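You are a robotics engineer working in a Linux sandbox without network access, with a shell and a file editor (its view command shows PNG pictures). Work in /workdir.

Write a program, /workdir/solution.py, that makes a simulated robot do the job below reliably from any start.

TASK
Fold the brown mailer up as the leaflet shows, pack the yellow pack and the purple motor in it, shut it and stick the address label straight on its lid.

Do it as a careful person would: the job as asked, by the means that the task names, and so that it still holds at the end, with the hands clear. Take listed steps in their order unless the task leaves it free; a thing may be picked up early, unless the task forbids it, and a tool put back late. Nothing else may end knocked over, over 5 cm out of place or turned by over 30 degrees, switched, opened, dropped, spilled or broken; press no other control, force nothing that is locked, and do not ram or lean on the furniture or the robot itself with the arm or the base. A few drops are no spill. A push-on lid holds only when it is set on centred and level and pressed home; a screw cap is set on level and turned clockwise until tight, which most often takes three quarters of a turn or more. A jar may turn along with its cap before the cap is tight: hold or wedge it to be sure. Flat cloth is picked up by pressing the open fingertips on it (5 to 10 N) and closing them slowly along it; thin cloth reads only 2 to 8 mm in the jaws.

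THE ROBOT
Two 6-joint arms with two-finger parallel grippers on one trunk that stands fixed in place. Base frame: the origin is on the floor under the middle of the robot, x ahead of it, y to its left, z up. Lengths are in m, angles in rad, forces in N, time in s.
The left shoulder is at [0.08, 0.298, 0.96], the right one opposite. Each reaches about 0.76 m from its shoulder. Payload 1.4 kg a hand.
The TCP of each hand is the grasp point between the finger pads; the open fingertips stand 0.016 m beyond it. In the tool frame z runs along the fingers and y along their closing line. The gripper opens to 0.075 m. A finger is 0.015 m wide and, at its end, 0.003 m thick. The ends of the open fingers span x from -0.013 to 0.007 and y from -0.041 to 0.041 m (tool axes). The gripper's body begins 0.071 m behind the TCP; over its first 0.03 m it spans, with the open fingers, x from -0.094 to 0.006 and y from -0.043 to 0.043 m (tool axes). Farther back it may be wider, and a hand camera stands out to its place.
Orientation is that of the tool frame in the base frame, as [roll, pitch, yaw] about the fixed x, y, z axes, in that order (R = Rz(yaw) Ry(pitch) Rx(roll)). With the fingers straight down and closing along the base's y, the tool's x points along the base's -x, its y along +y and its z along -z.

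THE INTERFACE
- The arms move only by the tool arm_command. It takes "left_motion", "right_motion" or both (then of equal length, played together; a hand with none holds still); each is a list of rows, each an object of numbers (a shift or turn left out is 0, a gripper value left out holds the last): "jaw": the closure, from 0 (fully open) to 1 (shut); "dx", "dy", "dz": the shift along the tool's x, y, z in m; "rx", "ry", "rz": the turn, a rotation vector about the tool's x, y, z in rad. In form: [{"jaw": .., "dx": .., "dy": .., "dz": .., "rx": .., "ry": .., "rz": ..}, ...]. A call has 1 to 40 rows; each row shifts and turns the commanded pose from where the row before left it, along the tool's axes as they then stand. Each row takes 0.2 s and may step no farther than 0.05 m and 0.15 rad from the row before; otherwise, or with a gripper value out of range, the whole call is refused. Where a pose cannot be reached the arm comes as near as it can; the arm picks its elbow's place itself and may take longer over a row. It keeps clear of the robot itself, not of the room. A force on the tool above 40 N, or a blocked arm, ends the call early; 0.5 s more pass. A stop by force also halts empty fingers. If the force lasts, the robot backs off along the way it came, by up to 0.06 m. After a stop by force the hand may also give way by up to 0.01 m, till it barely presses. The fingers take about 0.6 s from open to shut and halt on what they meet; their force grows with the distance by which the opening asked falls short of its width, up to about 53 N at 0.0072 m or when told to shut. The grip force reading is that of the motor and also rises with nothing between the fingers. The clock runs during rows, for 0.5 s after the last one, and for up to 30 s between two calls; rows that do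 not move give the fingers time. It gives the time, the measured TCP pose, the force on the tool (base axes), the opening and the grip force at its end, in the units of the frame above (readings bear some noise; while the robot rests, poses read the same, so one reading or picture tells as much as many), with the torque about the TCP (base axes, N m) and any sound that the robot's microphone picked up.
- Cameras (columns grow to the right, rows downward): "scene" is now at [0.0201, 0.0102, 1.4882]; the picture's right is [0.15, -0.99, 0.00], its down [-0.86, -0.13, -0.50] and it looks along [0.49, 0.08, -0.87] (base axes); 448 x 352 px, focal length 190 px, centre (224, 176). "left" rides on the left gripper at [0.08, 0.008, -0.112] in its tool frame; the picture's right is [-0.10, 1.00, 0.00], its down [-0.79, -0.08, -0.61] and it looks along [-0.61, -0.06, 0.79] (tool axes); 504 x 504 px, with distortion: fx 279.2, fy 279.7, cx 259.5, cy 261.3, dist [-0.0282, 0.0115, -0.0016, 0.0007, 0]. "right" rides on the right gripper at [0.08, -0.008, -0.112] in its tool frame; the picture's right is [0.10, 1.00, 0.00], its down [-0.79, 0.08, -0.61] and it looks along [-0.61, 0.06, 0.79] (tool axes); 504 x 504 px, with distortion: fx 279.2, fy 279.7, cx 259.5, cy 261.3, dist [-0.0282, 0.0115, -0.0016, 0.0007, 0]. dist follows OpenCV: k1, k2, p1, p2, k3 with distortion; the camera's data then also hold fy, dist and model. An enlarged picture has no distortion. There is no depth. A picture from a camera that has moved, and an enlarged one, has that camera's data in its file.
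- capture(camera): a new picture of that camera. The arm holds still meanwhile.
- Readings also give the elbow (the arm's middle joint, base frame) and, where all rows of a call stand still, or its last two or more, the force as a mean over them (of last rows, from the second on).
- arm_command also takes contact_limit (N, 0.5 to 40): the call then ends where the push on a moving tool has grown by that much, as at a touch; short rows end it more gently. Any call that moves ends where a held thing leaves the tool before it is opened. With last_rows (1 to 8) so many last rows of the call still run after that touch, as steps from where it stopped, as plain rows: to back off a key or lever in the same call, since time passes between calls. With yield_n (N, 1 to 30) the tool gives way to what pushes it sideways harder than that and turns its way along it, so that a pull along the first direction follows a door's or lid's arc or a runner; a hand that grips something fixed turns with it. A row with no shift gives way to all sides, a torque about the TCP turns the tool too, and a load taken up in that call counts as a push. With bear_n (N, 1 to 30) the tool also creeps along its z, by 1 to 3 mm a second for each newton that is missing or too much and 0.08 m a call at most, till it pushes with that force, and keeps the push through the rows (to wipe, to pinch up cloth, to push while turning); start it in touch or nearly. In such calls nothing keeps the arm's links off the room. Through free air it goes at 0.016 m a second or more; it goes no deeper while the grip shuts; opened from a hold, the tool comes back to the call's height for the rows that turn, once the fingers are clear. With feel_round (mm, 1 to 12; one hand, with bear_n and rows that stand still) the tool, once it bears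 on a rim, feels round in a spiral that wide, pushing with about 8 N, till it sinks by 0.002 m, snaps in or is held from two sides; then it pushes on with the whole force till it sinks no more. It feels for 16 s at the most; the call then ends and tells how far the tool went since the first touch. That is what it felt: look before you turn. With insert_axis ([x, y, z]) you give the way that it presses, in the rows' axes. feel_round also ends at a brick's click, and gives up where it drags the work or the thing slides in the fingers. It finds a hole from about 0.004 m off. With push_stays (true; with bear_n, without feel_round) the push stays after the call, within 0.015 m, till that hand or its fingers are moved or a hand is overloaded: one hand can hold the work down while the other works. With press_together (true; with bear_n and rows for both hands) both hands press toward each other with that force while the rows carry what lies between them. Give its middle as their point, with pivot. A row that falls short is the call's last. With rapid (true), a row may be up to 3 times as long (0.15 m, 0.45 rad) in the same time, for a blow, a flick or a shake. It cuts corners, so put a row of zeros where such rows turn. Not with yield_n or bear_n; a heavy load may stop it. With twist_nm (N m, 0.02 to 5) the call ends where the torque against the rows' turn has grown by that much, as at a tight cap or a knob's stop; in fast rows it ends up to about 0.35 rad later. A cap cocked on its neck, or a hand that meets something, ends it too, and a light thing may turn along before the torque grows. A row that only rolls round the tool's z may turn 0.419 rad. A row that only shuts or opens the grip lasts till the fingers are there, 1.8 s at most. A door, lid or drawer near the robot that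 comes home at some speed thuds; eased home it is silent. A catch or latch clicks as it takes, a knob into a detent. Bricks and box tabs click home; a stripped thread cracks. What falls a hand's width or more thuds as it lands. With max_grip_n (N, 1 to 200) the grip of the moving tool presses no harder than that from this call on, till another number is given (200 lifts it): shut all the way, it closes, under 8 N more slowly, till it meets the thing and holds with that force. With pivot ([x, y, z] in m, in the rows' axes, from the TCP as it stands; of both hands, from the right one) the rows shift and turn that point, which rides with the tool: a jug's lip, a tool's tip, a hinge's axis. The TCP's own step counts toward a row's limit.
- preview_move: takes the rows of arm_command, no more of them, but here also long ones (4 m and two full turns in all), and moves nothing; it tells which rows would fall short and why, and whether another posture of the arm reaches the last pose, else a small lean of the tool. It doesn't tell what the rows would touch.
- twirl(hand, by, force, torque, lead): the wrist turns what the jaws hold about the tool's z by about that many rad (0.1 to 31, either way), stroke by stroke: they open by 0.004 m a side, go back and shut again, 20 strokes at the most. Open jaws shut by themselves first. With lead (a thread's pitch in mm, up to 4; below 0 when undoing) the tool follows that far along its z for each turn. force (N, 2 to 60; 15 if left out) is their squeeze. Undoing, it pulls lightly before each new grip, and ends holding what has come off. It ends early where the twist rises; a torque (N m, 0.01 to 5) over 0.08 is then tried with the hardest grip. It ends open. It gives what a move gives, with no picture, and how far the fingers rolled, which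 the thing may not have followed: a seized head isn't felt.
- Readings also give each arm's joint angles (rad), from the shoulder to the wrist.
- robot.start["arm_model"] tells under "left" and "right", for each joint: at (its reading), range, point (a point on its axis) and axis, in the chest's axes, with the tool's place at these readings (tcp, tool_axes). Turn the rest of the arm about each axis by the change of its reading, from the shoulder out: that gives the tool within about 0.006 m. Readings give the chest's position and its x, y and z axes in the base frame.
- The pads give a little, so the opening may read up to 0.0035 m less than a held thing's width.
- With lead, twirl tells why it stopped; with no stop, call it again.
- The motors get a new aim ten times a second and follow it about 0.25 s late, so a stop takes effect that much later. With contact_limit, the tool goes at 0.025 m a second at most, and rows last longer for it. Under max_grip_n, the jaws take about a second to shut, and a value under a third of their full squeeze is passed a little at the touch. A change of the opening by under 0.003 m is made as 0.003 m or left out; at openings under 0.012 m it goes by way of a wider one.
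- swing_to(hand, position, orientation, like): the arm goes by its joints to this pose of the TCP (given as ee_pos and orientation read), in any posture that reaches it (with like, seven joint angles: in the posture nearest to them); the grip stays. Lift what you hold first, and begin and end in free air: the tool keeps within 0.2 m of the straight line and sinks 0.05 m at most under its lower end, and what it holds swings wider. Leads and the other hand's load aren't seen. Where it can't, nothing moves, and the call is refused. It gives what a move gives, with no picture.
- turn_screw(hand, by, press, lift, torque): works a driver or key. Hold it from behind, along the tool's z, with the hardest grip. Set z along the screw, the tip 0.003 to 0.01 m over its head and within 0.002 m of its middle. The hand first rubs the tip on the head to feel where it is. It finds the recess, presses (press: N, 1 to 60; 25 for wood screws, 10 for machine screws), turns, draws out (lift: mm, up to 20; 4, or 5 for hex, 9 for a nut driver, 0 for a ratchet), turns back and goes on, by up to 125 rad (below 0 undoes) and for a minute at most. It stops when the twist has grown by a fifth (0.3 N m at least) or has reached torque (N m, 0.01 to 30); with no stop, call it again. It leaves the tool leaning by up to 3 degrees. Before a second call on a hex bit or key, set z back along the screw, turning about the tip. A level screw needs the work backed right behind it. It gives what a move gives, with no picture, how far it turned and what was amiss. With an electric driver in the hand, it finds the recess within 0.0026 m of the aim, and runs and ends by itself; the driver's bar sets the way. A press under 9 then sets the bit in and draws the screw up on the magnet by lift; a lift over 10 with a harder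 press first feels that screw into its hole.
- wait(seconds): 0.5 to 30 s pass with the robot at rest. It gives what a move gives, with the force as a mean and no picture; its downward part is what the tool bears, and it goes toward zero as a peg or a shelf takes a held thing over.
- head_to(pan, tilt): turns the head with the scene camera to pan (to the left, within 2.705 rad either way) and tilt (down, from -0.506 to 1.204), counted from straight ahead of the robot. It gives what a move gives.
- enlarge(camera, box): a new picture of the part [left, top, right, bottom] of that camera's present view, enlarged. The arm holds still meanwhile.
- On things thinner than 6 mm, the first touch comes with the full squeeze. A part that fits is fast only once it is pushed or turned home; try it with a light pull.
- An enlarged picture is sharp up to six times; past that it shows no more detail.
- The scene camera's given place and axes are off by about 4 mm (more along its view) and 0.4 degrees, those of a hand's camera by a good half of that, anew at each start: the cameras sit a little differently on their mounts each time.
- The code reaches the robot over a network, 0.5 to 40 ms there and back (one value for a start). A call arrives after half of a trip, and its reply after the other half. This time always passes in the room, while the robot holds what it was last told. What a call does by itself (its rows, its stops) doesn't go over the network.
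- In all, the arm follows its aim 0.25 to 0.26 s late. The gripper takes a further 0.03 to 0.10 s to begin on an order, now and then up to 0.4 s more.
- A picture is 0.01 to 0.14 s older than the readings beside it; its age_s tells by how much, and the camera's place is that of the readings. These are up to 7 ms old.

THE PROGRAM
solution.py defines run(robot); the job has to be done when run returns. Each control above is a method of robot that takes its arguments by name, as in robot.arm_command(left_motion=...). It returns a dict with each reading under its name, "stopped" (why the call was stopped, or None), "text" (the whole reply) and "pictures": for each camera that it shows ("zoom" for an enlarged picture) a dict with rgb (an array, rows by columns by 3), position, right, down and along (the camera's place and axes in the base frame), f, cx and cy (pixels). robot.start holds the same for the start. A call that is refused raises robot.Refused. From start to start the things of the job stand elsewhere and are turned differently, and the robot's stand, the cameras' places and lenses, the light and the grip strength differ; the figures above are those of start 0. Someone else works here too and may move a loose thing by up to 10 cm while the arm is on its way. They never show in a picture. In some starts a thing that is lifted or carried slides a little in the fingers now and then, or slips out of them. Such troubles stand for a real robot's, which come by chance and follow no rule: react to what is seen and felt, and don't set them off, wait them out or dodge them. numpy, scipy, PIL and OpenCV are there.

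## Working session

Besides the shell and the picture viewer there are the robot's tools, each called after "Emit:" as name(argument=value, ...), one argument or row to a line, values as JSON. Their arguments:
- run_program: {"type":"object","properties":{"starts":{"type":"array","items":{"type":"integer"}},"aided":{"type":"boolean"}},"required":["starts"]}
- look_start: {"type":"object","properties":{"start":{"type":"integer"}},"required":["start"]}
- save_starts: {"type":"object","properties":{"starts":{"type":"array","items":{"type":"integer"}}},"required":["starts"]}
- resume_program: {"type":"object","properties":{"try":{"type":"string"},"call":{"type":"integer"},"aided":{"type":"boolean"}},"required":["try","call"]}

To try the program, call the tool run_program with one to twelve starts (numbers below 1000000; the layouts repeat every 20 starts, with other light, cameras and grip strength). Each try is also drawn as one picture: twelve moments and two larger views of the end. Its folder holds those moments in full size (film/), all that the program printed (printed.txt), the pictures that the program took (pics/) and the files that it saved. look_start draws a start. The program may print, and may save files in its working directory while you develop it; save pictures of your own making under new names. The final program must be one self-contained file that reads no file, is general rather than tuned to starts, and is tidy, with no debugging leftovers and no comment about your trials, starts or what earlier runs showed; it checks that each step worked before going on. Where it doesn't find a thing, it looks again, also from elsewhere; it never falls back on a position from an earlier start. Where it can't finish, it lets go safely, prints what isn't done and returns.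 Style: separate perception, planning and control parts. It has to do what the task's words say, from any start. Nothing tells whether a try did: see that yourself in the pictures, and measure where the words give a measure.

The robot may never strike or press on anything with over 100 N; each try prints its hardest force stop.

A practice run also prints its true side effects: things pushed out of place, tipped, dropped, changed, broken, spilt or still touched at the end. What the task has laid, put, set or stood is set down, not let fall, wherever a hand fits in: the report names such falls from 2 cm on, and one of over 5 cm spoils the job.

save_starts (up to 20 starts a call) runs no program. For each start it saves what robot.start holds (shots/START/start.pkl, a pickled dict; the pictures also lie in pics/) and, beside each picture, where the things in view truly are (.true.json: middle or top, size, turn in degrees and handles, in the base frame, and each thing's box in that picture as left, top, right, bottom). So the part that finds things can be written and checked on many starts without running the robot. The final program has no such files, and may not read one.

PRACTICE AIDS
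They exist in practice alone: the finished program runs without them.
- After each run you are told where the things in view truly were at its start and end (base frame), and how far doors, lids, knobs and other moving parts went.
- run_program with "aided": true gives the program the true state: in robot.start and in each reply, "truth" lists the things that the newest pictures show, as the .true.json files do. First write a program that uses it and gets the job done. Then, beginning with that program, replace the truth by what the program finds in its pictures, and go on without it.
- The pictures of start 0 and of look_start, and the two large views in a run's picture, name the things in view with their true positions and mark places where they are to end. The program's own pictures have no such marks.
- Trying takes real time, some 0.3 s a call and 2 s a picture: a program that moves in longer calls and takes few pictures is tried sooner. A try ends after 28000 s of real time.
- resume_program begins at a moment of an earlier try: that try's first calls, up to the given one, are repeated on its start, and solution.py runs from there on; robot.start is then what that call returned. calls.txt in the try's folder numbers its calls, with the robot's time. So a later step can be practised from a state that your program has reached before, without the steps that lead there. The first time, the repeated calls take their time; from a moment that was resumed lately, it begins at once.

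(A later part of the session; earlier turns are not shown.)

```bash
cd /workdir && sed -n 1,360p src/i_steps.py
```

```text
# ======================================================================================
# The job, step by step
# ======================================================================================
class Steps:
    def plan(self, what, script_of, ranges_of, dislike=None, hands=HANDS, movable=True):
        """The script for a piece of work, with the working hand and the values that leave the most room.

        Where it is much easier with the mailer elsewhere, the mailer is taken there instead."""
        def best(elsewhere):
            plans = [Plan(self.arms, self.scene, script_of, hand, ranges_of(hand), dislike, self.attempt,
                          self.hints.get((what, hand, self.attempt)), elsewhere) for hand in hands]
            self.hints.update({(what, plan.hand, self.attempt): plan.values for plan in plans})
            return self.chosen(what, min(plans, key=lambda plan: plan.cost), elsewhere)

        here = best(False)
        if movable and here.room < 0.008 + 0.004 * self.attempt and self.relocations[what, self.attempt] < 1 + 2 * (here.room < 0):
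            there = best(True)
            if there.cost < 0.7 * here.cost and there.room > -0.002:
                self.relocations[what, self.attempt] += 1
                self.carry(there.move)
                raise Postponed
        if here.room < -0.002:
            raise NoRoom("no room to " + what)
        return script_of(here.hand, **here.values)

    def perform(self, script):
        self.script = script
        self.hands.travel(script.stages[0].ways, self.scene)
        self.check_unmoved()
        legs = []
        stages = [stage for stage in script.stages[1:] if stage.step]
        for stage in stages:
            if stage.free:
                self.hands.travel({hand: w for hand, w in stage.ways.items() if w is not self.hands.way[hand]}, stage.scene, stage.load)
                continue
            legs.append((stage.ways, stage.step))
            if stage.pause is not None or stage.settle or stage is stages[-1]:
                self.hands.follow(legs, **({"max_grip_n": stage.grip} if stage.grip else {}))
                legs, self.scene = [], stage.scene
                if stage.settle:
                    self.hands.settle(script.hand)
                if stage.pause:
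                    self.hands.wait(stage.pause)
                self.note(stage)
                if stage.check:
                    stage.check()

    def home_bearing(self, hand):
        """The direction from the mailer to an arm's foot, in the mailer's frame."""
        u, v, _ = apply(inv(self.scene.box), self.arms[hand].base)
        return np.degrees(np.arctan2(v, u))

    def stance(self, hand, prefix="", tilt=(0, 48)):
        """Ranges of heading, tilt and roll that suit an arm."""
        home = self.home_bearing(hand)
        return {prefix + "heading": (home + 50, home + 310), prefix + "tilt": tilt, prefix + "roll": (home - 125, home + 125)}

    def pin(self, hand, tilt=(-35, 48)):
        """Ranges of heading and tilt for the hand that holds the card down while this one works."""
        home = self.home_bearing(other_than(hand))
        return {"hold_heading": (home + 55, home + 305), "hold_tilt": tilt}

    def arrived(self, hand, within, otherwise):
        def check():
            if np.linalg.norm(self.hands.miss(hand)) > within:
                raise Trouble(otherwise)
        return check

    def gripped(self, hand, what):
        def check():
            if self.hands.opening(hand) < 0.0012:
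                raise Trouble(f"the jaws missed the {what}")
        return check

    # ---- front and back wall ---------------------------------------------------------
    def raise_front(self, top=77):
        """Pins the back wall and lifts the front edge with a pad: once, to leave it clear of the board, and once more,
        until the wall slides into the jaws. Then bends both creases far enough for a finger to get under the walls."""
        scene = self.scene.laid_flat()
        forward, start, kink = scene.box[:3, 1], max(scene.angles["back"], 0), max(scene.angles["front"], 0)
        flat, rest = start < 6 and kink < 15, 38

        def tipped(tip, front):
            return scene.but(scene.box @ turn_about(BACK_CREASE, -X * rad(tip)), back=tip, front=front)

        def script_of(hand, scoop_u, tilt, u, flip, skew, hold_u, hold_v, hold_heading, hold_tilt):
            def scoop(tip, squeeze=0.0, depth=0.0, leant=0.0, opening=0.06):
                R = scene.box[:3, :3] @ rot(vec(rad(tilt), 0, 0)) @ aim(180, leant * skew, 90 + 90 * np.sign(flip))
                return scooping(tipped(tip, 0 if flat else kink), scoop_u, R, opening, squeeze, min(tip / 8, 1.4, squeeze), depth)

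            def bending(tip, angle, force=(0, 0, 0)):
                then = tipped(tip, angle)
                return pinching(then.panel("front"), place, 90 + skew, flip).pushing(then.box[:3, :3] @ force), None, then

            place = vec(u, -0.094, 0)
            hold = straddling(scene.box, hold_u, hold_v + 0.032 * abs(cos(hold_heading)), hold_heading, hold_tilt)
            s = Script(hand, tipped(start, kink), ["front", "front_earL", "front_earR"])
            first, depth = (0, 0) if flat else (start, 0.01)
            before = scoop(first, 0, depth).moved(-0.009 * forward)
            self.press_flat(s, before.moved(0.03 * Z), hold, 20, "back")
            s.add(before.moved(0.002 * Z), step=0.012)
            if flat:
                s.via(before.pushing(-8 * Z), pause=0, check=lambda: self.hands.touch_down(hand))
                s.via(before.pushing(-3 * Z))
                s.via(scoop(0).pushing(forward - 4 * Z), step=0.004)
                s.via(scoop(0).pushing(7 * forward - 5 * Z), hold.pushing(-20 * Z - 3 * forward), pause=0)
                for tip in (0, 1, 4, 10, 20):
                    s.via(scoop(tip, 7), step=0.012)
                s.add(scoop(34, 7), None, tipped(34, 0), step=0.012, pause=0)
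                s.via(scoop(20, 3), step=0.03)
                s.via(scoop(14).moved(-0.012 * forward))
                s.via(before.moved(0.001 * Z), pause=0)
            s.via(scoop(first, 6, depth), step=0.004, pause=0)
            for tip in np.linspace(first, max(40 - kink, first), 5):
                s.via(scoop(tip, 6, depth, np.interp(tip, [first + 10, first + 60], [0, 0.8])), step=0.015)
            last = max(56 - kink, first)
            s.add(scoop(last, 4, 0.016, 0.75, 0.04), None, tipped(last, kink), step=0.012, pause=0)
            s.add(bending(58, 24)[0].opened(0.02), hold.pushing(-16 * Z), tipped(58, 24), step=0.012, pause=0)
            s.via(*bending(58, 24), pause=0.5, check=self.gripped(hand, "front wall"))
            s.add(*bending(top, 16, 2.4 * Z), step=0.03, pause=6)
            s.via(*bending(55, 22), step=0.03)
            s.via(None, hold)
            s.via(None, hold.backed(0.04), step=0.03)
            s.add(None, hold.moved(0.1 * Z + 0.12 * self.arms[other_than(hand)].side * Y), step=0.035, pause=0)
            s.via(*bending(40, 42), step=0.03)
            s.add(*bending(20, 62), step=0.03)
            for angle in (80, 94):
                then = scene.but(back=rest, front=angle)
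                s.add(pinching(then.panel("front"), place, 90 + skew, flip).pushing(-3 * Z), None, then, step=0.03)
            s.stages[-1].pause = 2
            done = pinching(scene.but(front=75).panel("front"), place, 90 + skew, flip)
            s.via(done)
            s.via(done.opened(0.05))
            s.via(done.opened(0.05).backed(0.05), None, scene.but(back=rest, front=48), step=0.03)
            return s

        self.perform(self.plan("raise the front wall", script_of, lambda hand: dict(
            scoop_u=(-0.066, 0.066), tilt=(7, 9), u=(-0.062, 0.062), flip=(-1, 1), skew=(-48, 48), hold_u=(-0.068, 0.068), hold_v=(0.078, 0.108),
            **self.pin(hand)), lambda scoop_u, u, hold_u, skew, **_:
            0.15 * abs(scoop_u - hold_u) + 0.1 * abs(scoop_u - u) + 0.01 * (abs(u) < 0.028) + 0.01 * (abs(scoop_u) < 0.022) + 1e-4 * abs(skew), movable=False))

    def press_flat(self, script, work, hold, force, panel="base"):
        """Stages that set the holding fingers on a panel, which may stand tipped, and press it down."""
        pressed, ends = script.scene, apply(hold.T, [(0, y * hold.opening / 2, TIP[2]) for y in (-1, 1)])
        rise = apply(self.scene.panel(panel) @ inv(pressed.panel(panel)), ends) - ends
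        rise = np.where(rise[..., 0, 2:] > rise[..., 1, 2:], rise[..., 0, :], rise[..., 1, :])
        script.add(work, hold.moved(rise + 0.03 * Z), self.scene)
        script.via(None, hold.moved(rise + 0.004 * Z), step=0.015)
        script.via(None, hold.moved(0.002 * Z), step=0.012)
        script.via(None, hold.pushing(-force * Z), pressed, pause=0)

    def sweep(self, script, name, at, angles, away, dwell, or_else=lambda angle: ()):
        """Stages in which shut fingers bend a crease through these angles, hold it there and let it spring back."""
        scene, start, top = script.scene, angles[0], angles[-1]
        end = SET_SHARE * top
        script.add(at(start))
        for k, angle in enumerate(angles[1:], 1):
            script.add(at(angle, np.clip((angle - start) / 30, 0, 1)), None, scene.but(**{name: angle}),
                       pause=dwell if angle == top else None)
            for angles_then in or_else(angle):
                script.or_else(**angles_then)
        for angle in np.linspace(top, end - 8, 5)[1:]:
            script.via(at(angle), step=0.03)
        script.add(at(end - 8).backed(away), None, scene.but(**{name: end}), step=0.03)

    def crease_front(self, top=144):
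        """Bends the front wall right over, so that it springs back to upright."""
        scene = self.scene.laid_flat()
        angles = np.linspace(scene.angles["front"] - 4, top, 7)

        def script_of(hand, u, heading, tilt, roll, follow, hold_u, hold_v, hold_heading, hold_tilt):
            def at(angle, load=0.0):
                R = scene.box[:3, :3] @ rot(-X * rad(follow * (angle - top))[..., None]) @ aim(heading, tilt, roll)
                return sweeping(scene.but(front=angle).panel("front"), FRONT_AND_EARS, -side * u, -0.103, R,
                                load * np.interp(angle, [125, top], [3.8, 11]))
            side, s = self.arms[hand].side, Script(hand, scene, ["front"])
            hold = straddling(scene.box, side * hold_u, hold_v - 0.022 * abs(cos(hold_heading)), hold_heading, hold_tilt, 0.04)
            self.press_flat(s, at(angles[0]).backed(0.04), hold, 20)
            self.sweep(s, "front", at, angles, 0.04, 12)
            s.via(None, hold)
            s.via(None, hold.moved(0.05 * Z))
            return s

        self.perform(self.plan("fold the front wall", script_of, lambda hand: dict(
            u=(0.022, 0.065), follow=(0, 0.4), hold_u=(-0.02, 0.07), hold_v=(0.03, 0.043), **self.stance(hand, tilt=(10, 55)),
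            **self.pin(hand)),
            lambda u, hold_u, heading, tilt, **_: 0.15 * (u + hold_u) + 3e-4 * np.maximum(30 - tilt * sin(heading), 0)))

    def crease_back(self, top=147):
        """Bends the back wall right over, by the lid and at last by its own rim, so that it springs back to upright."""
        scene = self.scene.laid_flat()
        angles = np.r_[np.linspace(scene.angles["back"] - 4, 95, 4), 110, 122, 133]

        def script_of(hand, first_u, last_u, first_v, last_v, follow, heading, tilt, roll, hold_u, hold_heading, hold_tilt, **last):
            def at(angle, load=0.0, slid=0.0):
                stance = between((heading, tilt, roll), last.values(), slid)
                R = scene.box[:3, :3] @ rot(X * rad((1 - slid) * follow * (angle - top))[..., None]) @ aim(*stance)
                u, v = between((first_u, first_v), (last_u, last_v), np.interp(angle, [angles[0], 100], [0, 1]))
                v = v + slid * (0.106 - v)
                return sweeping(scene.but(back=angle).panel("lid"), LID_AND_WINGS, -side * u, v, R, load * 0.24 / (v - 0.0515))
            side, s = self.arms[hand].side, Script(hand, scene, ["lid", "back", "wingL", "wingR"])
            hold = straddling(scene.box, side * hold_u, 0, hold_heading, hold_tilt, 0.072)
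            self.press_flat(s, at(angles[0]).backed(0.07), hold, 22)
            s.add(at(angles[0]))
            for angle in angles[1:]:
                s.add(at(angle, np.clip((angle - angles[0]) / 30, 0, 1)), None, scene.but(back=angle))
            for slid in (0.5, 1):
                w = at(131, 0.9, slid)
                s.add(w.pushing(w.force - 0.45 * np.linalg.norm(w.force, axis=-1)[..., None] * s.scene.panel("back")[:3, 1]))
            bent = at(top, 0, 1).pushing(scene.box[:3, :3] @ [0, -3.8, -11.4])
            s.add(bent, None, scene.but(back=top), pause=0, check=lambda: self.bear_on(hand, bent, scene.but(back=top).panel("back")[:3, 1]))
            s.via(at(133, 1, 1), step=0.03)
            s.via(at(133, 1, 0.5), step=0.03)
            for angle in np.linspace(133, 72, 5):
                s.via(at(angle, 0.5 * (angle > 100)), step=0.03)
            s.add(at(72).backed(0.07), None, scene.but(back=80), step=0.03)
            s.via(None, hold)
            s.via(None, hold.moved(0.05 * Z))
            return s

        self.perform(self.plan("fold the back wall", script_of, lambda hand: dict(
            first_u=(0.05, 0.095), last_u=(0, 0.062), first_v=(0.165, 0.19), last_v=(0.16, 0.2), follow=(0, 0.5), hold_u=(0.14, 0.195),
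            **self.stance(hand, tilt=(30, 70)), **self.pin(hand, (-48, 48)), **self.stance(hand, "last_", (0, 50))),
            lambda first_u, last_u, last_v, hold_u, heading, roll, last_heading, last_roll, **_:
            0.15 * first_u + 0.02 * (last_u + hold_u) / (last_v - 0.05) + 2e-5 * (abs(heading - last_heading) + abs(roll - last_roll))))

    def bear_on(self, hand, w, outward, torque=0.82):
        """Keeps a torque on the back wall, wherever on it the fingers have come to lie."""
        for _ in range(3):
            lever = 0.0545 + self.hands.miss(hand) @ outward
            self.hands.go(hand, w.pushing(unit(w.force) * torque / max(lever, 0.05) + np.clip(500 * (0.05 - lever), 0, 6) * outward))
            self.hands.wait(4)
            self.note("bear")

    # ---- ears and side walls ---------------------------------------------------------
    def hold_front(self, script, work, hold_u, hold_skew, hold_flip, upright=88):
        """Stages that take the front wall in the jaws, set it upright and press it on the board; gives the last ones."""
        scene = script.scene
        place = vec(self.arms[script.hand].side * hold_u, -0.094, 0)
        grip, hold = (pinching(scene.but(front=angle).panel("front"), place, 90 + hold_skew, hold_flip)
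                      for angle in (scene.angles["front"], upright))
        script.touched = {**script.touched, other_than(script.hand): ["front"]}
        script.add(work, grip.opened(0.03).backed(0.045))
        script.add(None, grip.opened(0.03), pause=0)
        script.via(None, grip, pause=0.5, check=self.gripped(other_than(script.hand), "front wall"))
        script.via(None, hold.pushing(-12 * Z), scene.but(front=upright), pause=0)
        return hold, grip, grip.opened(0.03), grip.opened(0.03).backed(0.05)

    HOLD_FRONT = dict(hold_u=(0.028, 0.055), hold_skew=(-50, 50), hold_flip=(-1, 1))

    def fold_ear(self, wall, tag, top=156):
        """Pushes an ear in until it nearly lies on its wall, so that it springs back to square."""
        scene, name = self.scene.laid_flat(), wall + "_ear" + tag
        side, end = 1 if tag == "R" else -1, 1 if wall == "back" else -1
        angles = np.linspace(scene.angles[name] - 10, top, 8)
        leant = scene.angles["back"]
        parts = [part * (side, end) for part in (rectangle(0.105, 0.127, 0.0545, 0.08 if wall == "back" else 0.099),
                                                 rectangle(0.06, 0.095, 0.0515, 0.1165), rectangle(0.08, 0.127, 0.092, 0.105))]

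        def script_of(hand, v, heading, tilt, roll, last_heading, last_tilt, last_roll, turn_at, **hold):
            def at(angle, load=0.0):
                stance = between((heading, tilt, roll), (last_heading, last_tilt, last_roll), np.clip(0.5 + (angle - turn_at) / 130, 0, 1))
                then = scene.but(front=88, back=np.interp(angle, [80, 130], [leant + 6, 66]), **{name: angle})
                return sweeping(then.panel(name), OUTLINES[name], side * 0.115, end * v, scene.box[:3, :3] @ aim(*stance), load * 2.3,
                                parts[:2 + (wall == "back")])
            s = Script(hand, scene, [name])
            release = self.hold_front(s, at(angles[0]).backed(0.06), **hold)
            self.sweep(s, name, at, angles, 0.07, 2, lambda angle: [{"back": leant + 12 if angle < 110 else 60}][:wall == "back"])
            for w in release:
                s.via(None, w)
            return s

        self.perform(self.plan("fold the " + name, script_of, lambda hand: dict(
            **self.HOLD_FRONT, **self.stance(hand, tilt=(0, 58)), **self.stance(hand, "last_"), turn_at=(50, 100), v=(0.064, 0.074)),
            lambda v, heading, roll, last_heading, last_roll, tilt, last_tilt, **_:
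            0.05 * v + 1e-5 * (abs(heading - last_heading) + abs(roll - last_roll) + tilt + last_tilt), [HANDS[side > 0]]))

    def set_back_wall(self, goal):
        """The back crease has some friction: a push on a wing, from behind or from the front, sets the wall's lean."""
        scene = self.scene.laid_flat()
        face = np.sign(goal - scene.angles["back"])
        start = scene.angles["back"] - 9 * face

        def script_of(hand, u, heading, tilt, roll, **hold):
            def at(angle, push=0.0):
                frame = scene.but(back=angle).panel(wing) @ np.diag([face, 1, face, 1])
                return sweeping(frame, OUTLINES[wing] * (face, 1), face * side * u, 0.172, scene.box[:3, :3] @ aim(heading, tilt, roll), push)
            side = -self.arms[hand].side
            wing = "wing" + "LR"[int(side > 0)]
            s = Script(hand, scene, [wing])
            release = self.hold_front(s, at(start).backed(0.05), **hold)
            s.add(at(start))
            s.add(at(goal, 0.5), None, s.scene.but(back=goal), step=0.008, pause=1)
            s.add(at(goal - 13 * face), step=0.006)
            s.add(at(goal - 13 * face).backed(0.05))
            for w in release:
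                s.via(None, w)
            return s

        self.perform(self.plan("set the back wall's lean", script_of, lambda hand: dict(
            **self.HOLD_FRONT, u=(0.1, 0.115), **self.stance(hand, tilt=(20, 70))), lambda u, **_: 0.1 * u))

    def roll_side(self, tag):
        """Tips the mailer to get a finger under a side flap, stands the flap against the ears and rolls it over them:
        one finger bends the inner wall down while the other backs the outer wall, until the tab clicks home."""
        scene, side = self.scene.laid_flat(), 1 if tag == "R" else -1
        box, inward = scene.box, -side * scene.box[:3, 0]
        names = [part + tag for part in ("outer", "top", "inner")]
        rest, kink = scene.angles[names[0]], scene.angles[names[1]] + scene.angles[names[2]]
        first = max(rest, 24)
        flat = rest + kink / 2 < first
        tipping = box @ pose(0.016 * Z) @ turn_about(-side * 0.083 * X, -side * Y * rad(8)) @ inv(box)

        def script_of(hand, v, lean, first_lean, first_across, across, **hold):
            def bent(outer, over):
                return s.scene.but(box, **dict(zip(names, (outer, min(0.7 * over, 90), max(0.3 * over, over - 90)))))

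            def pushed(outer, over, load=1.0):
                tilt, leant = between((first_across, first_lean), (across, lean), np.interp(outer + over - kink, [62, 102], [0, 1]))
                shut = sweeping(bent(outer, over).panel(names[2]), OUTLINES[names[2]], side * 0.199, v,
                                box[:3, :3] @ leaning(-side * tilt, leant), load * np.interp(over, [kink, kink + 50], [1.2, 2.8]))
                return with_one_finger(shut, np.interp(outer + over - kink, [36, 67], [0.012, 0.07]), inward)

            def straddled(over, gap, tilt, lever):
                tip = apply(panel_pose(names[2], bent(90, over).angles), vec(side * (0.155 + lever), 0, -CARD / 2))
                opening = (0.0845 + gap - side * tip[0]) / cos(tilt)
                R = leaning(-side * tilt, lean)
                return way(box, vec(tip[0], v, tip[2]), R, opening, pad(R, opening, side * X), -(2 + sin(over)) * Z)

            s = Script(hand, scene, names + ["front_ear" + tag, "back_ear" + tag])
            under = pushed(first - 0.1 * kink, kink - 5 - 0.1 * kink, 0)
            outside = under.moved(-0.04 * inward)
            release = self.hold_front(s, outside.moved(0.02 * Z), **hold)
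            held = release[0]
            if flat:
                s.via(None, held)
                s.add(outside, Way(tipping @ held.T), s.scene.but(tipping @ box))
                s.add(under)
                s.add(pushed(first, kink + 10), held.pushing(-2 * Z), bent(first, kink + 10), step=0.008, pause=0)
            else:
                s.add(under)
            s.via(None, held.pushing(-12 * Z), pause=0)
            for outer in np.linspace(first, 91, 5)[1:]:
                s.add(pushed(outer, kink + 12), None, bent(outer, kink + 12))
            for over in (45, 70, 88):
                if over > kink + 12:
                    s.add(pushed(90, over), None, bent(90, over), step=0.012)
            for over, gap, tilt, lever in ((112, 0.004, 18, 0.036), (130, 0.004, 10, 0.041), (150, 0.003, 3, 0.046)):
                s.add(straddled(over, gap, tilt, lever), None, bent(90, over), step=0.008)
            s.stages[-1].pause, s.stages[-1].check = 0, self.arrived(hand, 0.02, "the fingers did not get round the side wall")
            s.via(straddled(160, 0.002, 0, 0.049), pause=0)
            s.via(straddled(168, 0.001, -2, 0.052), pause=0)
            home = straddled(180, 0.001, -3, 0.05)
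            s.via(home.opened(0.014), pause=0)
            s.add(home.opened(0.009), None, bent(90, 180), step=0.004, pause=0, check=lambda: self.stroke_home(hand, tag, home, inward))
            clear = home.opened(0.03).moved(0.01 * inward)
            s.via(clear, pause=0)
            s.add(clear.backed(0.095), pause=0)
```

```bash
cd /workdir && sed -n 360,700p src/i_steps.py
```

```text
            s.add(clear.backed(0.095), pause=0)
            for w in release:
                s.via(None, w)
            return s

        self.perform(self.plan("roll the side wall", script_of, lambda hand: dict(
            v=(-0.025, 0.005), lean=(0, 45), first_lean=(0, 35), first_across=(45, 58), across=(25, 40), **self.HOLD_FRONT),
            lambda v, lean, **_: 0.1 * abs(v) + 1e-4 * lean, [HANDS[side > 0]]))

    def stroke_home(self, hand, tag, home, inward):
        """The inner finger pushes the inner wall out over its slot and strokes it down, until the tab clicks."""
        self.hands.sounds.clear()
        top, low = home.opened(0.018), home.opened(0.018).moved(-0.006 * Z)
        for push in (6, 8, 10):
            self.hands.go(hand, top, top.pushing(-push * inward), low.pushing(-push * (inward + 0.6 * Z)), step=0.003)
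            self.note("stroke")
            self.hands.go(hand, low.pushing(-4 * (inward + Z)))
            self.note("eased")
            if "click" in self.hands.sounds:
                self.done.add(tag)
                return
            self.hands.go(hand, low.moved(0.002 * inward), top.moved(0.002 * inward))

    def seat_side(self, tag):
        """Presses on the top of a rolled side wall, which sends its tab right home."""
        scene, side = self.scene.laid_flat(), 1 if tag == "R" else -1

        def script_of(hand, v, tilt, flip):
            R = aim(90, tilt, 90 + 90 * np.sign(flip))
            on = way(scene.box, vec(side * 0.079, v, 0.068), R)
            s = Script(hand, scene, [part + tag for part in ("outer", "top", "inner", "front_ear", "back_ear")])
            s.add(on.moved(0.03 * Z))
            s.add(on.moved(0.003 * Z), step=0.012, pause=0)
            s.via(on.pushing(-15 * Z), pause=0.5, check=lambda: self.done.add("seated" + tag))
            s.via(on)
            s.via(on.moved(0.04 * Z))
            return s

        self.perform(self.plan("seat the side wall", script_of, lambda hand: dict(v=(-0.02, 0.0), tilt=(0, 25), flip=(-1, 1)),
                               lambda v, tilt, **_: 0.1 * abs(v) + 1e-4 * tilt, [HANDS[side > 0]]))

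    # ---- moving the mailer -----------------------------------------------------------
    def turn_blank(self):
        """Pins the flat blank at one point and pushes it round that point by an edge, toward a handier pose."""
        scene, goal = self.scene, handy_place(self.scene, 0.315)

        def turning(pivot_u, pivot_v, swing, **_):
            return turn_about(apply(scene.box, vec(pivot_u, pivot_v, 0)), vec(0, 0, rad(swing)))

        def script_of(hand, edge, pivot_u, pivot_v, swing, heading, tilt, roll, follow, hold_heading, hold_tilt):
            def at(share, away=0.0):
                R = aim(heading - share * follow * swing, tilt, roll - share * follow * swing)
                place = point + out * (tip_reach(R, out) + away)[..., None] + vec(0, 0, tip_reach(R, Z) - CARD / 2)
                return way(turning(pivot_u, pivot_v, share * swing) @ scene.box, place, R, force=-3 * Z)
            point, out = np.moveaxis(PUSHED_EDGES[np.int32(edge)], -2, 0)
            pivot, hold = vec(pivot_u, pivot_v, 0), straddling(scene.box, pivot_u, pivot_v, hold_heading, hold_tilt, 0)
            before, *after = (scene.room_to_move(turning(pivot_u, pivot_v, share * swing).reshape(-1, 4, 4)) for share in np.linspace(0, 1, 12))
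            hold.room = np.min([-np.min([beyond(part, pivot) for part in BLANK_BARS], 0), 0.25 * np.sign(swing) * np.cross(out, point - pivot)[..., 2] - 0.018,
                                np.squeeze(np.min(after, 0) + 0.008 - np.minimum(before, 0.004))], 0)
            s = Script(hand, scene)
            s.via(at(0, 0.008).moved(0.03 * Z), hold.moved(0.03 * Z))
            s.add(at(0, 0.008).moved(0.002 * Z), hold, step=0.012, pause=0)
            s.via(at(0, 0.008), hold.pushing(-8 * Z), pause=0)
            for share in np.linspace(0, 1, 7):
                s.add(at(share), step=0.012)
            s.via(at(1, 0.008).moved(0.002 * Z), hold, pause=0)
            s.via(at(1, 0.008).moved(0.04 * Z), hold.moved(0.04 * Z), scene.but(turning(pivot_u, pivot_v, swing) @ scene.box))
            return s

        self.perform(self.plan("turn the blank", script_of, lambda hand: dict(
            edge=(0, len(PUSHED_EDGES) - 0.01), pivot_u=(-0.2, 0.2), pivot_v=(-0.1, 0.26), swing=(-80, 80), follow=(0, 1),
            **self.stance(hand, tilt=(0, 35)), **self.pin(hand)), lambda **values: 8 * awkwardness(turning(**values) @ scene.box, goal), movable=False))

    def carry(self, move):
        """Slides the mailer by its front wall as far along a displacement as one grip allows."""
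        scene, goal = self.scene, move @ self.scene.box

        def script_of(hand, u, skew, flip):
            def holding(share, lift=0.0):
                then = scene.with_mailer_moved(shifted(blend(scene.box, goal, part * share), lift * Z) @ inv(scene.box))
                return pinching(then.panel("front"), vec(u, -0.094, 0), 90 + skew, flip), None, then
            grip, end = holding(0)[0], holding(1)[0]
            s = Script(hand, scene, ["front"])
            s.add(grip.opened(0.026).backed(0.045))
            s.add(grip.opened(0.026), pause=0)
            s.via(grip, pause=0.5, check=self.gripped(hand, "front wall"))
            for share in np.linspace(0, 1, 4):
                s.add(*holding(share, 0.006))
            s.via(*holding(1), pause=0)
            s.add(end.opened(0.026))
            s.add(end.opened(0.026).backed(0.05))
            return s

        for part in (1, 0.6, 0.3):
            with suppress(NoRoom):
                return self.perform(self.plan("move the mailer", script_of, lambda hand: dict(u=(-0.06, 0.06), skew=(-50, 50), flip=(-1, 1)),
                                              lambda u, skew, **_: 0.01 * (abs(u) < 0.028) + 0.02 * abs(u) + 2e-5 * abs(skew), movable=False))
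        raise NoRoom("no room to move the mailer")

    # ---- the goods -------------------------------------------------------------------
    def move_item(self, name, goal, turns, inside):
        """Takes the pack or the motor and sets it down at a pose, turned by an angle out of a range."""
        scene, item = self.scene, ITEMS[name]
        start, rest = scene.blocks[name][0], scene.placed(name, None)

        def script_of(hand, quarter, tilt, lean, turn, about):
            every = 2 if inside else item["every"]
            quarter = np.floor(quarter / every) * every
            width = np.max(item["widths"][np.int32(quarter) % 2])

            def holding(frame, lean, spare):
                R = rot(vec(0, 0, quarter * np.pi / 2)) @ rot(vec(0, rad(tilt), 0)) @ rot(vec(rad(lean), 0, 0)) @ aim(0, 0, 0)
                w = way(frame, item["grip"], R, min(width + spare, FULL_OPENING), TIP - 0.005 * Z)
                spared = np.vstack([block_points(*block, 0.008) for block in rest.blocks.values()])
                w.room = np.minimum(0.012 + hand_room(w.T, apply(frame, item["spared"]), width, False).min(-1),
                                    0.004 + hand_room(w.T, spared, w.opening, False).min(-1))
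                return w

            end = goal @ pose(R=rot(vec(0, 0, rad(turn + item["alike"] * (about > 0)))))
            grip, held, put = holding(start, lean, 0.028), holding(start, 0 * lean, 0), holding(end, 0 * lean, 0.006)
            s = Script(hand, rest, anchored=True)
            s.add(grip.backed(0.06))
            s.via(grip.backed(0.05), pause=0, check=lambda: self.confirm(hand, name, start))
            s.add(grip, step=0.012, settle=True)
            s.via(grip.opened(0), pause=0.5, grip=item["squeeze"], check=self.gripped(hand, name))
            s.add(held.opened(0).moved(0.02 * Z), step=0.008, pause=0)
            s.anchored = not inside
            s.add(put.opened(0).moved((0.085 if inside else 0.02) * Z), free=True, load=(inv(held.T) @ start, SIZES[name]))
            s.via(put.opened(0).moved(0.007 * Z), step=0.012, settle=True)
            s.via(put.opened(0).pushing(-1.5 * Z), step=0.004, pause=0)
            s.add(put, pause=0)
            if inside and name == "pack":
                tips, u, v = apply(put.T, TIP), scene.box[:3, 0], scene.box[:3, 1]
                put = Way(turn_about(tips, -v * rad(15)) @ put.T, width + 0.01).moved(0.022 * u + 0.002 * Z)
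                s.add(put, step=0.006)
            s.add(put.moved(0.08 * Z), step=0.015, pause=0, grip=200)
            s.via(scene=scene.placed(name, goal @ pose(0.018 * (inside and name == "pack") * -Y)))
            return s

        script = self.plan("move the " + name, script_of, lambda hand: dict(
            quarter=(0, 3.99), tilt=(-58, 58), lean=(-22, 22), turn=turns, about=(-1, 1)),
            lambda lean, tilt, turn, **_: 5e-4 * abs(lean) + 3e-5 * abs(tilt) + 3e-5 * abs(turn), ["left"], False)
        try:
            self.perform(script)
        except Trouble:
            if self.hands.holds_something(script.hand):
                grip, _, lifted = (stage.ways[script.hand] for stage in script.stages[2:5])
                self.hands.travel({script.hand: lifted}, rest, script.stages[5].load)
                self.hands.go(script.hand, lifted.moved(-0.02 * Z), grip, step=0.005)
            self.scene = scene
            raise

    def park(self, name):
        """Sets an item down where the left hand reaches it well and it is in the way of nothing."""
        self.find_closely(name)
        scene, (low, high) = self.scene, np.sort(self.scene.board, 0)[[0, -1]]
        P = np.stack(np.meshgrid(*np.linspace(low, high, 60).T[:2], scene.floor + (SIZES[name][2] - CARD) / 2), -1).reshape(-1, 3)
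        others = cdist(P, [T[:3, 3] for other, (T, _) in scene.blocks.items() if other != name]).min(1)
        reach = np.linalg.norm((P - self.arms["left"].base)[:, :2], axis=1)
        short = [(0.17 - scene.off_mailer(P)), 3 * (0.05 - scene.on_board(P)), 3 * (0.11 - others), 2 * (np.abs(reach - 0.35) - 0.08)]
        self.move_item(name, pose(P[np.argmin(np.maximum(short, 0).sum(0) - 0.02 * P[:, 1])], HANDY_PLACE[:3, :3]), (-70, 70), False)

    def pack(self, name):
        """Brings the mailer to where it can be filled, shut and labelled, and puts an item in."""
        goal = handy_place(self.scene, 0.27)
        if not self.attempt and np.abs(apply(goal, PANEL_CORNERS["base"]) - apply(self.scene.box, PANEL_CORNERS["base"])).max() > 0.025:
            self.carry(goal @ inv(self.scene.box))
            raise Postponed
        self.find_closely(name)
        u, v, yaw = ITEMS[name]["seat"]
        try:
            self.move_item(name, self.scene.box @ pose([u, v, (CARD + SIZES[name][2]) / 2], rot(Z * rad(yaw))), ITEMS[name]["turns"], True)
        except NoRoom:
            self.park(name)

    # ---- the lid ---------------------------------------------------------------------
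    def fold_tuck(self, top=92):
        """Takes the tuck flap in the jaws and turns it over about its crease, bearing down on the upright lid."""
        scene = self.scene
        start = scene.angles["tuck"]

        def script_of(hand, u, slant, flip, reach):
            def at(angle, load=0.0):
                then = scene.but(tuck=angle)
                w = pinching(then.panel("tuck"), vec(side * u, 0.216 + reach, 0), -90 - side * slant, flip)
                hinge = apply(inv(w.T) @ then.panel("tuck"), np.array([0, 0.21, 0]))
                return Way(w.T, 0, hinge, -load * then.panel("lid")[:3, 1]), None, then
            side, s = -self.arms[hand].side, Script(hand, scene, ["tuck"])
            grip = at(start)[0].opened(0.03)
            s.add(grip.backed(0.04))
            s.add(grip, pause=0)
            s.via(grip.opened(0), pause=0.5, check=self.gripped(hand, "tuck flap"))
            for angle in np.linspace(start, top, 6):
                s.add(*at(angle, 4))
            s.stages[-1].pause = 8
            s.via(*at(SET_SHARE * top, 1))
            done = at(SET_SHARE * top)[0].opened(0.03)
            s.via(done)
            s.add(done.backed(0.05))
            return s

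        self.perform(self.plan("fold the tuck flap", script_of, lambda hand: dict(
            u=(0, 0.04), slant=(0, 60), flip=(-1, 1), reach=(0.025, 0.038))))

    def fold_wing(self, tag, top=166):
        """Pushes a wing over until it lies on the lid, so that it springs back to a little past square."""
        scene, name, side = self.scene, "wing" + tag, 1 if tag == "R" else -1
        angles = np.linspace(scene.angles[name] - 10, top, 8)
        parts = [part * (side, 1) for part in (rectangle(0.102, 0.128, 0.145, 0.185), rectangle(0.05, 0.092, 0.1165, 0.216))]

        def script_of(hand, v, heading, tilt, roll, last_heading, last_tilt, last_roll, turn_at, **hold):
            def at(angle, load=0.0):
                stance = between((heading, tilt, roll), (last_heading, last_tilt, last_roll), np.clip(0.5 + (angle - turn_at) / 130, 0, 1))
                then = scene.but(lid=scene.angles["lid"] + 8 * load * cos(angle), **{name: angle})
                return sweeping(then.panel(name), OUTLINES[name], side * 0.112, v, scene.box[:3, :3] @ aim(*stance), load * 3, parts)
            s = Script(hand, scene, [name])
            release = self.hold_front(s, at(angles[0]).backed(0.06), **hold, upright=scene.angles["front"])
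            self.sweep(s, name, at, angles, 0.07, 8)
            for w in release:
                s.via(None, w)
            return s

        self.perform(self.plan("fold the " + name, script_of, lambda hand: dict(
            **self.HOLD_FRONT, **self.stance(hand, tilt=(0, 70)), **self.stance(hand, "last_", (0, 75)), turn_at=(50, 110), v=(0.162, 0.172)),
            lambda v, heading, roll, last_heading, last_roll, tilt, last_tilt, **_:
            0.1 * (v - 0.16) + 1e-5 * (abs(heading - last_heading) + abs(roll - last_roll) + tilt + last_tilt), [HANDS[side > 0]]))

    def shut_lid(self, bent=116):
        """Sets the open jaws astride the tuck's crease: one finger keeps the tuck bent while the other brings the lid
        down, until the tuck is inside the front wall."""
        scene = self.scene
        start, rest = scene.angles["lid"], scene.angles["tuck"]

        def script_of(hand, u, across, flip, first_lean):
            def tool(lean, opening, direction):
                R = rot(vec(rad(first_lean + lean), 0, 0)) @ aim(0, across, 90 + 90 * np.sign(flip))
                return R, opening, pad(R, opening, direction) + vec(TIP_HALF_WIDTH * np.clip(-7 * R[..., 2, 0], -1, 1), 0, 0)

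            def astride(lid, tuck, load=1.0, lever=0.038):
                turn, then = 0.8 * np.clip(lid - 22, 0, 35), scene.but(lid=lid, tuck=tuck)
                under, tip = panel_pose("lid", then.angles), apply(panel_pose("tuck", then.angles), vec(0, 0.216 + lever, -CARD / 2))
                reach = (apply(inv(under), tip)[2] + CARD / 2) / cos(lid - np.mean(first_lean) - turn)
                force = load * vec(0, min(4.2 * sin(lid), 2.2), -max(4.2 * cos(lid), 3.2))
                return way(scene.box, tip + vec(u, 0, 0), *tool(turn, reach if tuck > 95 else 0.055, Y), force), None, then

            def pressing(lid, turn, opening, force):
                then = scene.but(lid=lid, tuck=100)
                under = panel_pose("lid", then.angles)
                return way(scene.box, apply(under, vec(u, 0.18, -CARD / 2)), *tool(turn, opening, -Y), -force * Z), None, then

            s = Script(hand, scene, ["tuck", "lid", "wingL", "wingR", "front"])
            if start < 60:
                s.add(astride(start, rest - 10, 0, 0.043)[0].moved(0.03 * Z))
                s.add(*astride(start, rest, 0, 0.043), step=0.01)
                s.add(*astride(min(start + 6, 48), 92, 0.8, 0.04), step=0.01)
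                for lid in (22, 34, 45, 56, 66):
                    s.add(*astride(max(lid, min(start + 6, 48)), bent), step=0.008)
            else:
                s.add(pressing(start - 20, 20, 0.044, 0)[0])
            s.add(*pressing(74, 20, 0.044, 5), step=0.004)
            s.add(*pressing(82, 14, 0.05, 5), step=0.004)
            s.add(*pressing(90, 8, 0.056, 6), step=0.004)
            s.add(*pressing(90, 8, 0.056, 12), pause=5)
            s.via(pressing(90, 8, 0.056, 0)[0], pause=0)
            s.via(pressing(90, 0, FULL_OPENING, 0)[0].moved(0.1 * Z), None, scene.but(lid=90, tuck=90))
            return s

        self.perform(self.plan("shut the lid", script_of, lambda hand: dict(
            u=(-0.025, 0.025), across=(-35, 35), flip=(-1, 1), first_lean=(-8, 5)),
            lambda u, across, first_lean, **_: 0.1 * abs(u) + 2e-4 * abs(across) + 2e-4 * abs(first_lean + 4)))

    # ---- the label -------------------------------------------------------------------
    def stick_label(self):
        """Takes the label by the end that stands out of the feeder, peels it off and lays it on the lid, far end first."""
        self.find_closely("feeder")
        scene, label, hinge = self.scene, self.scene.blocks["feeder"][0] @ LABEL_ON_FEEDER, np.array([0, -0.012, 0])
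        goal = scene.box @ LABEL_SEAT

        def script_of(hand, u, slant, skew, flip, last_slant, hold_heading, hold_tilt):
            def holding(frame, slant, lift=0.0, ahead=0.0):
                frame = frame @ pose([0, ahead, lift]) @ turn_about(hinge, vec(-rad(slant), 0, 0))
                return pinching(frame, place, 90 + skew, flip)
            place = vec(u, -0.031, 0)
            grip = pinching(label @ turn_about(place, vec(-rad(slant), 0, 0)), place, 90 + skew, flip, 0.03)
            hold = straddling(goal @ pose(-CARD / 2 * Z), 0, 0.02, hold_heading, hold_tilt, 0.02)
            s = Script(hand, scene, ["feeder", "lid"], ["lid"])
            s.add(grip.backed(0.05))
            s.via(grip.backed(0.04), pause=0, check=lambda: self.confirm(hand, "feeder", scene.blocks["feeder"][0]))
            s.add(grip, step=0.01, settle=True)
            s.via(grip.opened(0.016))
            s.via(holding(label, slant), step=0.005, pause=0.5)
            s.add(holding(label, slant, 0.03, 0.004), step=0.005)
            s.add(holding(label, slant, 0.085, 0.02), step=0.008, pause=0, check=lambda: self.done.add("label"))
            s.add(holding(goal, last_slant, 0.08), step=0.02)
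            s.via(holding(goal, last_slant, 0.055 * sin(np.mean(last_slant)) + 0.008, 0.006), step=0.01, settle=True)
            laid = holding(goal, last_slant)
            s.add(laid, step=0.005, pause=0)
            s.add(None, hold.moved(0.04 * Z), free=True)
            s.add(None, hold.moved(0.002 * Z), step=0.01, pause=0)
            s.add(None, hold.pushing(-8 * Z), pause=0)
            below = Way(laid.T, 0.014, pad(laid.T[..., :3, :3], 0.014, Z))
            below = below.moved(apply(laid.T, TIP) - laid.T[..., :3, 3] - turned(laid.T[..., :3, :3], below.point))
            s.via(below, pause=0)
            s.add(below.moved(-0.03 * goal[:3, 1]), step=0.004, pause=0)
            s.add(below.moved(-0.03 * goal[:3, 1]).backed(0.03), hold)
            s.via(None, hold.moved(0.05 * Z))
            return s

        self.perform(self.plan("stick the label on", script_of, lambda hand: dict(
            u=(-0.015, 0.015), slant=(15, 55), skew=(-60, 60), flip=(-1, 1), last_slant=(20, 50), **self.pin(hand, (0, 48))),
            lambda u, slant, skew, last_slant, **_: 0.1 * abs(u) + 2e-4 * (slant + last_slant) + 1e-4 * abs(skew), ["right"], False))

    def smooth_label(self):
        """Presses the label on, row by row from its far end, and with it the lid home."""
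        scene, label = self.scene, self.label

        def script_of(hand, tilt, flip):
            s = Script(hand, scene, ["lid"])
            for v in np.linspace(0.03, -0.032, 5):
                R = aim(90, tilt, 90 * np.sign(flip))
                on = way(label, vec(0, v, tip_reach(R, Z)), R, 0.036)
                s.add(on.moved((0.025 if s.stages else 0.04) * Z))
                s.via(on.moved(0.002 * Z), step=0.01, pause=0)
                s.via(on.pushing(-12 * Z), pause=0.5)
                s.via(on)
                s.via(on.moved(0.025 * Z))
            return s

        self.perform(self.plan("press the label on", script_of, lambda hand: dict(tilt=(-10, 35), flip=(-1, 1)),
                               lambda tilt, **_: 1e-4 * abs(tilt), movable=False))
        self.done.add("smoothed")
```

```bash
cd /workdir && cat src/h_ctrl.py
```

```text
# ======================================================================================
# Control: moving the hands
# ======================================================================================
class Hands:
    """Turns ways into the robot's rows, allowing for the arms' errors and softness."""

    def __init__(self, robot, arms):
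        self.robot, self.arms, self.reading = robot, arms, robot.start
        self.commanded, self.way, self.bias, self.sounds, self.unsure = {}, {}, {}, [], set()
        for hand in HANDS:
            self.take_as_it_stands(hand, Way(self.pose(hand), self.opening(hand)))

    def call(self, control, **arguments):
        try:
            reply = getattr(self.robot, control)(**arguments)
        except self.robot.Refused as refusal:
            raise Trouble(str(refusal)) from refusal
        if "left_ee_pos" in reply:
            self.reading = reply
        return reply

    def joints(self, hand):
        return np.array(self.reading[hand + "_joint angles"])[JOINTS]

    def opening(self, hand):
        return float(self.reading[hand + "_opening"])

    def holds_something(self, hand):
        return self.opening(hand) > self.way[hand].opening + 0.012

    def pose(self, hand):
        arm, q, w = self.arms[hand], self.joints(hand), self.way.get(hand)
        return arm.true_pose(q - JOINT_FLEX * arm.torques(q, w.force, w.point) if w else q)

    def limb(self, hand):
        return Limb(self.arms[hand], self.joints(hand)[None], self.opening(hand))

    def miss(self, hand):
        """From where the tool's working point should be to where it is."""
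        w = self.way[hand]
        return apply(self.pose(hand), w.point) - apply(w.T, w.point)

    def pose_as_read(self, hand):
        return pose(self.reading[hand + "_ee_pos"], Rotation.from_euler("xyz", self.reading[hand + "_orientation"]).as_matrix())

    def take_as_it_stands(self, hand, way):
        self.commanded[hand], self.way[hand], self.bias[hand] = self.pose_as_read(hand), way, np.zeros(3)
        self.unsure.add(hand)

    def _row(self, hand, poses, q, opening):
        """The row that leads from the last of these poses toward joint angles; adds the pose that it leads to."""
        step = twist_of(inv(poses[-1]) @ self.arms[hand].chain(q)[0])
        step *= min(1, 0.049 / (np.linalg.norm(step[:3]) + 1e-9), 0.148 / (np.linalg.norm(step[3:]) + 1e-9))
        poses.append(poses[-1] @ twist(step))
        return dict(zip(("dx", "dy", "dz", "rx", "ry", "rz"), step.tolist()),
                    jaw=float(np.clip(1 - opening / FULL_OPENING, 0, 1)))

    def _play(self, aims, carrying=False, **options):
        """Plays each hand's aims, which are joint angles and an opening. The robot also ends a call where a row falls
        a little short, or where card slides between the fingers as a lost load would; then the rest is played on."""
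        count, done, stop = max(map(len, aims.values())), 0, None
        for _ in range(count // 40 + 6):
            poses = {hand: [self.commanded[hand]] for hand in aims}
            reply = self.call("arm_command", **options, **{
                hand + "_motion": [self._row(hand, poses[hand], *own[min(k, len(own) - 1)]) for k in range(done, min(done + 40, count))]
                for hand, own in aims.items()})
            self.sounds += re.findall(r"click|thud", reply["text"])
            short = re.findall(r"(left|right) hand out of reach.*?row (\d+).*?short by ([\d.]+) m and ([\d.]+) rad", reply["text"])
            played = min([int(row) for _, row, _, _ in short], default=min(40, count - done))
            self.commanded.update({hand: own[played] for hand, own in poses.items()})
            if reply["stopped"]:
                stop = reply["stopped"]
                for hand in aims:
                    self.take_as_it_stands(hand, self.way[hand])
                if carrying or "left the tool" not in stop:
                    break
                played, count = max(int(re.search(r"row (\d+)", reply["text"])[1]) - 1, 0), count + 1
            elif short:
                stop = "a pose is out of reach"
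                if not all([self._fell_short(hand, *poses[hand][played - 1:played + 1], float(shift), float(turn)) for hand, _, shift, turn in short]):
                    break
            done += played
            if done >= count:
                return
        self.way.update({hand: Way(self.pose(hand), self.way[hand].opening) for hand in aims})
        raise Trouble(stop)

    def _fell_short(self, hand, before, aimed, shift, turn):
        """Reckons where a row that fell short by so much has left the command; tells whether that is near enough."""
        arm, q, w = self.arms[hand], self.joints(hand), self.way[hand]
        lag = twist_of(inv(aimed) @ arm.chain(q + arm.lead(q, w.force, w.point))[0])
        self.commanded[hand] = aimed @ twist(np.r_[shift * unit(lag[:3]), turn * unit(lag[3:])])
        self.unsure.add(hand)
        return shift < 0.012 and turn < 0.1

    def make_sure(self, hand):
        """In free air: gives the robot the commanded pose outright, after a stop has left it known only roughly."""
        if hand in self.unsure:
            T = self.commanded[hand]
            self.call("swing_to", hand=hand, position=T[:3, 3].tolist(), like=list(self.reading[hand + "_joint angles"]),
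                      orientation=Rotation.from_matrix(T[:3, :3]).as_euler("xyz").tolist())
            self.unsure.remove(hand)

    def follow(self, legs, **options):
        """Takes the hands through legs, each a way for every hand that moves and the length of a row."""
        aims, last = {hand: [] for ways, _ in legs for hand in ways}, dict(self.way)
        for ways, step in legs:
            count = max(self._rows_needed(last[hand], w, step) for hand, w in ways.items())
            for hand in aims:
                arm, a, b = self.arms[hand], last[hand], ways.get(hand, last[hand])
                for share in np.arange(1, count + 1) / count:
                    q = arm.joints_for(shifted(blend(a.T, b.T, share, b.point), self.bias[hand]))
                    q = q + (1 - share) * arm.lead(q, a.force, a.point) + share * arm.lead(q, b.force, b.point)
                    if arm.slack(q) < -0.05:
                        raise Trouble(f"the {hand} hand cannot reach")
                    aims[hand].append((q, a.opening + share * (b.opening - a.opening)))
                last[hand] = b
        self.way = last
        self._play(aims, **options)

    def go(self, hand, *ways, step=0.02, **options):
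        self.follow([({hand: w}, step) for w in ways], **options)

    def wait(self, seconds):
        self.call("wait", seconds=seconds)

    @staticmethod
    def _rows_needed(a, b, step):
        return int(np.ceil(max(0.5, np.linalg.norm(apply(a.T, b.point) - apply(b.T, b.point)) / step,
                               np.linalg.norm(a.T[:3, 3] - b.T[:3, 3]) / 0.035, np.linalg.norm(a.force - b.force) / 3,
                               np.linalg.norm(rotvec(a.T[:3, :3].T @ b.T[:3, :3])) / 0.12,
                               abs(a.opening - b.opening) / 0.02) - 1e-6))

    def settle(self, hand, within=0.001):
        """In free air: aims past the way by what the joints' friction leaves."""
        for _ in range(3):
            miss = self.miss(hand)
            if np.linalg.norm(miss) < within or np.linalg.norm(self.bias[hand]) > 0.008:
                return
            self.bias[hand] = self.bias[hand] - np.clip(miss, -0.004, 0.004)
            self.go(hand, self.way[hand])

    def touch_down(self, hand):
        """While the fingers press on something level: takes its height to be as they feel it."""
        self.bias[hand] = np.clip(self.miss(hand)[2], -0.008, 0.004) * Z

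    def _joint_path(self, hand, goal, scene, other, load):
        """Joint angles, a row apart, that take a hand to a way through free air."""
        arm = self.arms[hand]
        q, there = arm.solve(self.commanded[hand]), arm.joints_for(goal.T)
        vias = route(arm, scene, q, there, goal.opening, other, load) if arm.slack(there) > -0.04 else None
        if vias is None:
            return None
        path = []
        for via in vias:
            T = arm.chain(np.linspace(q, via, 100))[0]
            steps = inv(T[:-1]) @ T[1:]
            rows = np.r_[0, np.cumsum(np.maximum(np.linalg.norm(steps[:, :3, 3], axis=1) / 0.047,
                                                 Rotation.from_matrix(steps[:, :3, :3]).magnitude() / 0.143))]
            shares = np.interp(np.linspace(0, rows[-1], int(rows[-1]) + 2), rows, np.linspace(0, 1, 100))[1:]
            path += [q + share * (via - q) for share in shares]
            q = via
        return np.array(path + [there])

    def travel(self, goals, scene, load=None):
        """Takes hands to their ways through free air: together where they keep apart, else one by one."""
        for order in (list(goals), list(goals)[::-1]):
            limbs, paths = {hand: self.limb(hand) for hand in HANDS}, {}
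            for hand in order:
                paths[hand] = self._joint_path(hand, goals[hand], scene, limbs[other_than(hand)], load)
                if paths[hand] is None:
                    break
                limbs[hand] = Limb(self.arms[hand], paths[hand][-1:], goals[hand].opening)
            else:
                break
        else:
            raise NoRoom("no free route for the " + " and ".join(goals) + " hand")
        delay = 0
        while len(order) == 2 and delay < len(paths[order[0]]):
            time = np.arange(max(len(paths[order[0]]), len(paths[order[1]]) + delay))
            a, b = (Limb(self.arms[hand], paths[hand][np.clip(time - late, 0, len(paths[hand]) - 1)], FULL_OPENING)
                    for hand, late in zip(order, (0, delay)))
            room = a.room_to_limb(b)
            if room.min() >= min(0.03, room[0] - 0.002, room[-1] - 0.002):
                break
            delay += 3
        aims = {hand: [(self.arms[hand].solve(self.commanded[hand]), self.way[hand].opening)] * late
                + [(q, goals[hand].opening) for q in paths[hand]] for hand, late in zip(order, (0, delay))}
        for hand in goals:
            self.way[hand], self.bias[hand] = goals[hand], np.zeros(3)
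        self._play(aims, carrying=load is not None)


# ======================================================================================
# Control: taking pictures
# ======================================================================================
class Eyes:
    """Takes pictures and gives them the true poses of their cameras."""

    def __init__(self, hands):
        self.hands, self.mount, self.board = hands, np.eye(4), None
        self.whole = View(hands.robot.start["pictures"]["scene"])

    def turn_head(self, pan, tilt):
        self.hands.call("head_to", pan=pan, tilt=tilt)
        self.whole = View(self.hands.call("capture", camera="scene")["pictures"]["scene"])

    def zoom(self, P, margin):
        """An enlarged picture from the head that shows these points with a margin (m) round them."""
        size, pixels = self.whole.size, self.whole.pixels(np.vstack([P + margin * (X + Y), P - margin * (X + Y)]))
        half = np.clip((np.ptp(pixels, axis=0) / size).max(), 1 / 8, 1) * size / 2
        middle = np.clip((pixels.min(0) + pixels.max(0)) / 2, half, size - half)
        box = np.r_[middle - half, middle + half].round().astype(int).tolist()
        view = View(self.hands.call("enlarge", camera="scene", box=box)["pictures"]["zoom"])
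        view.T = view.T @ self.mount
        return self._masked(view)

    def from_hand(self, hand):
        """A picture from a hand's camera, and that camera's pose on the tool as it is given."""
        view = View(self.hands.call("capture", camera=hand)["pictures"][hand])
        camera = inv(self.hands.pose_as_read(hand)) @ view.T
        view.T = self.hands.pose(hand) @ self.hands.arms[hand].mount @ camera
        return self._masked(view), camera

    def _masked(self, view):
        """The table has the colour of card, so only what shows against the board counts; nor do the hands."""
        parts = [apply(self.hands.pose(hand), part) for hand in HANDS for part in hand_parts(self.hands.opening(hand))]
        ahead = [view.pixels(P) for P in parts if apply(inv(view.T), P)[:, 2].min() > 0.02]
        view.hidden = cv2.dilate(paint(view.card.shape, ahead), np.ones((9, 9))) > 0
        view.card *= ~view.hidden
        if self.board is not None:
            rim = np.linspace(self.board, np.roll(self.board, 1, 0), 30).reshape(-1, 3)
            view.card *= paint(view.card.shape, [view.pixels(rim)])
            view.bench = paint(view.card.shape, [view.pixels(rim + 0.1 * np.sign(rim - rim.mean(0)) * (0.4, 1, 0) + 0.02 * Z)]) > 0
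        return view
```

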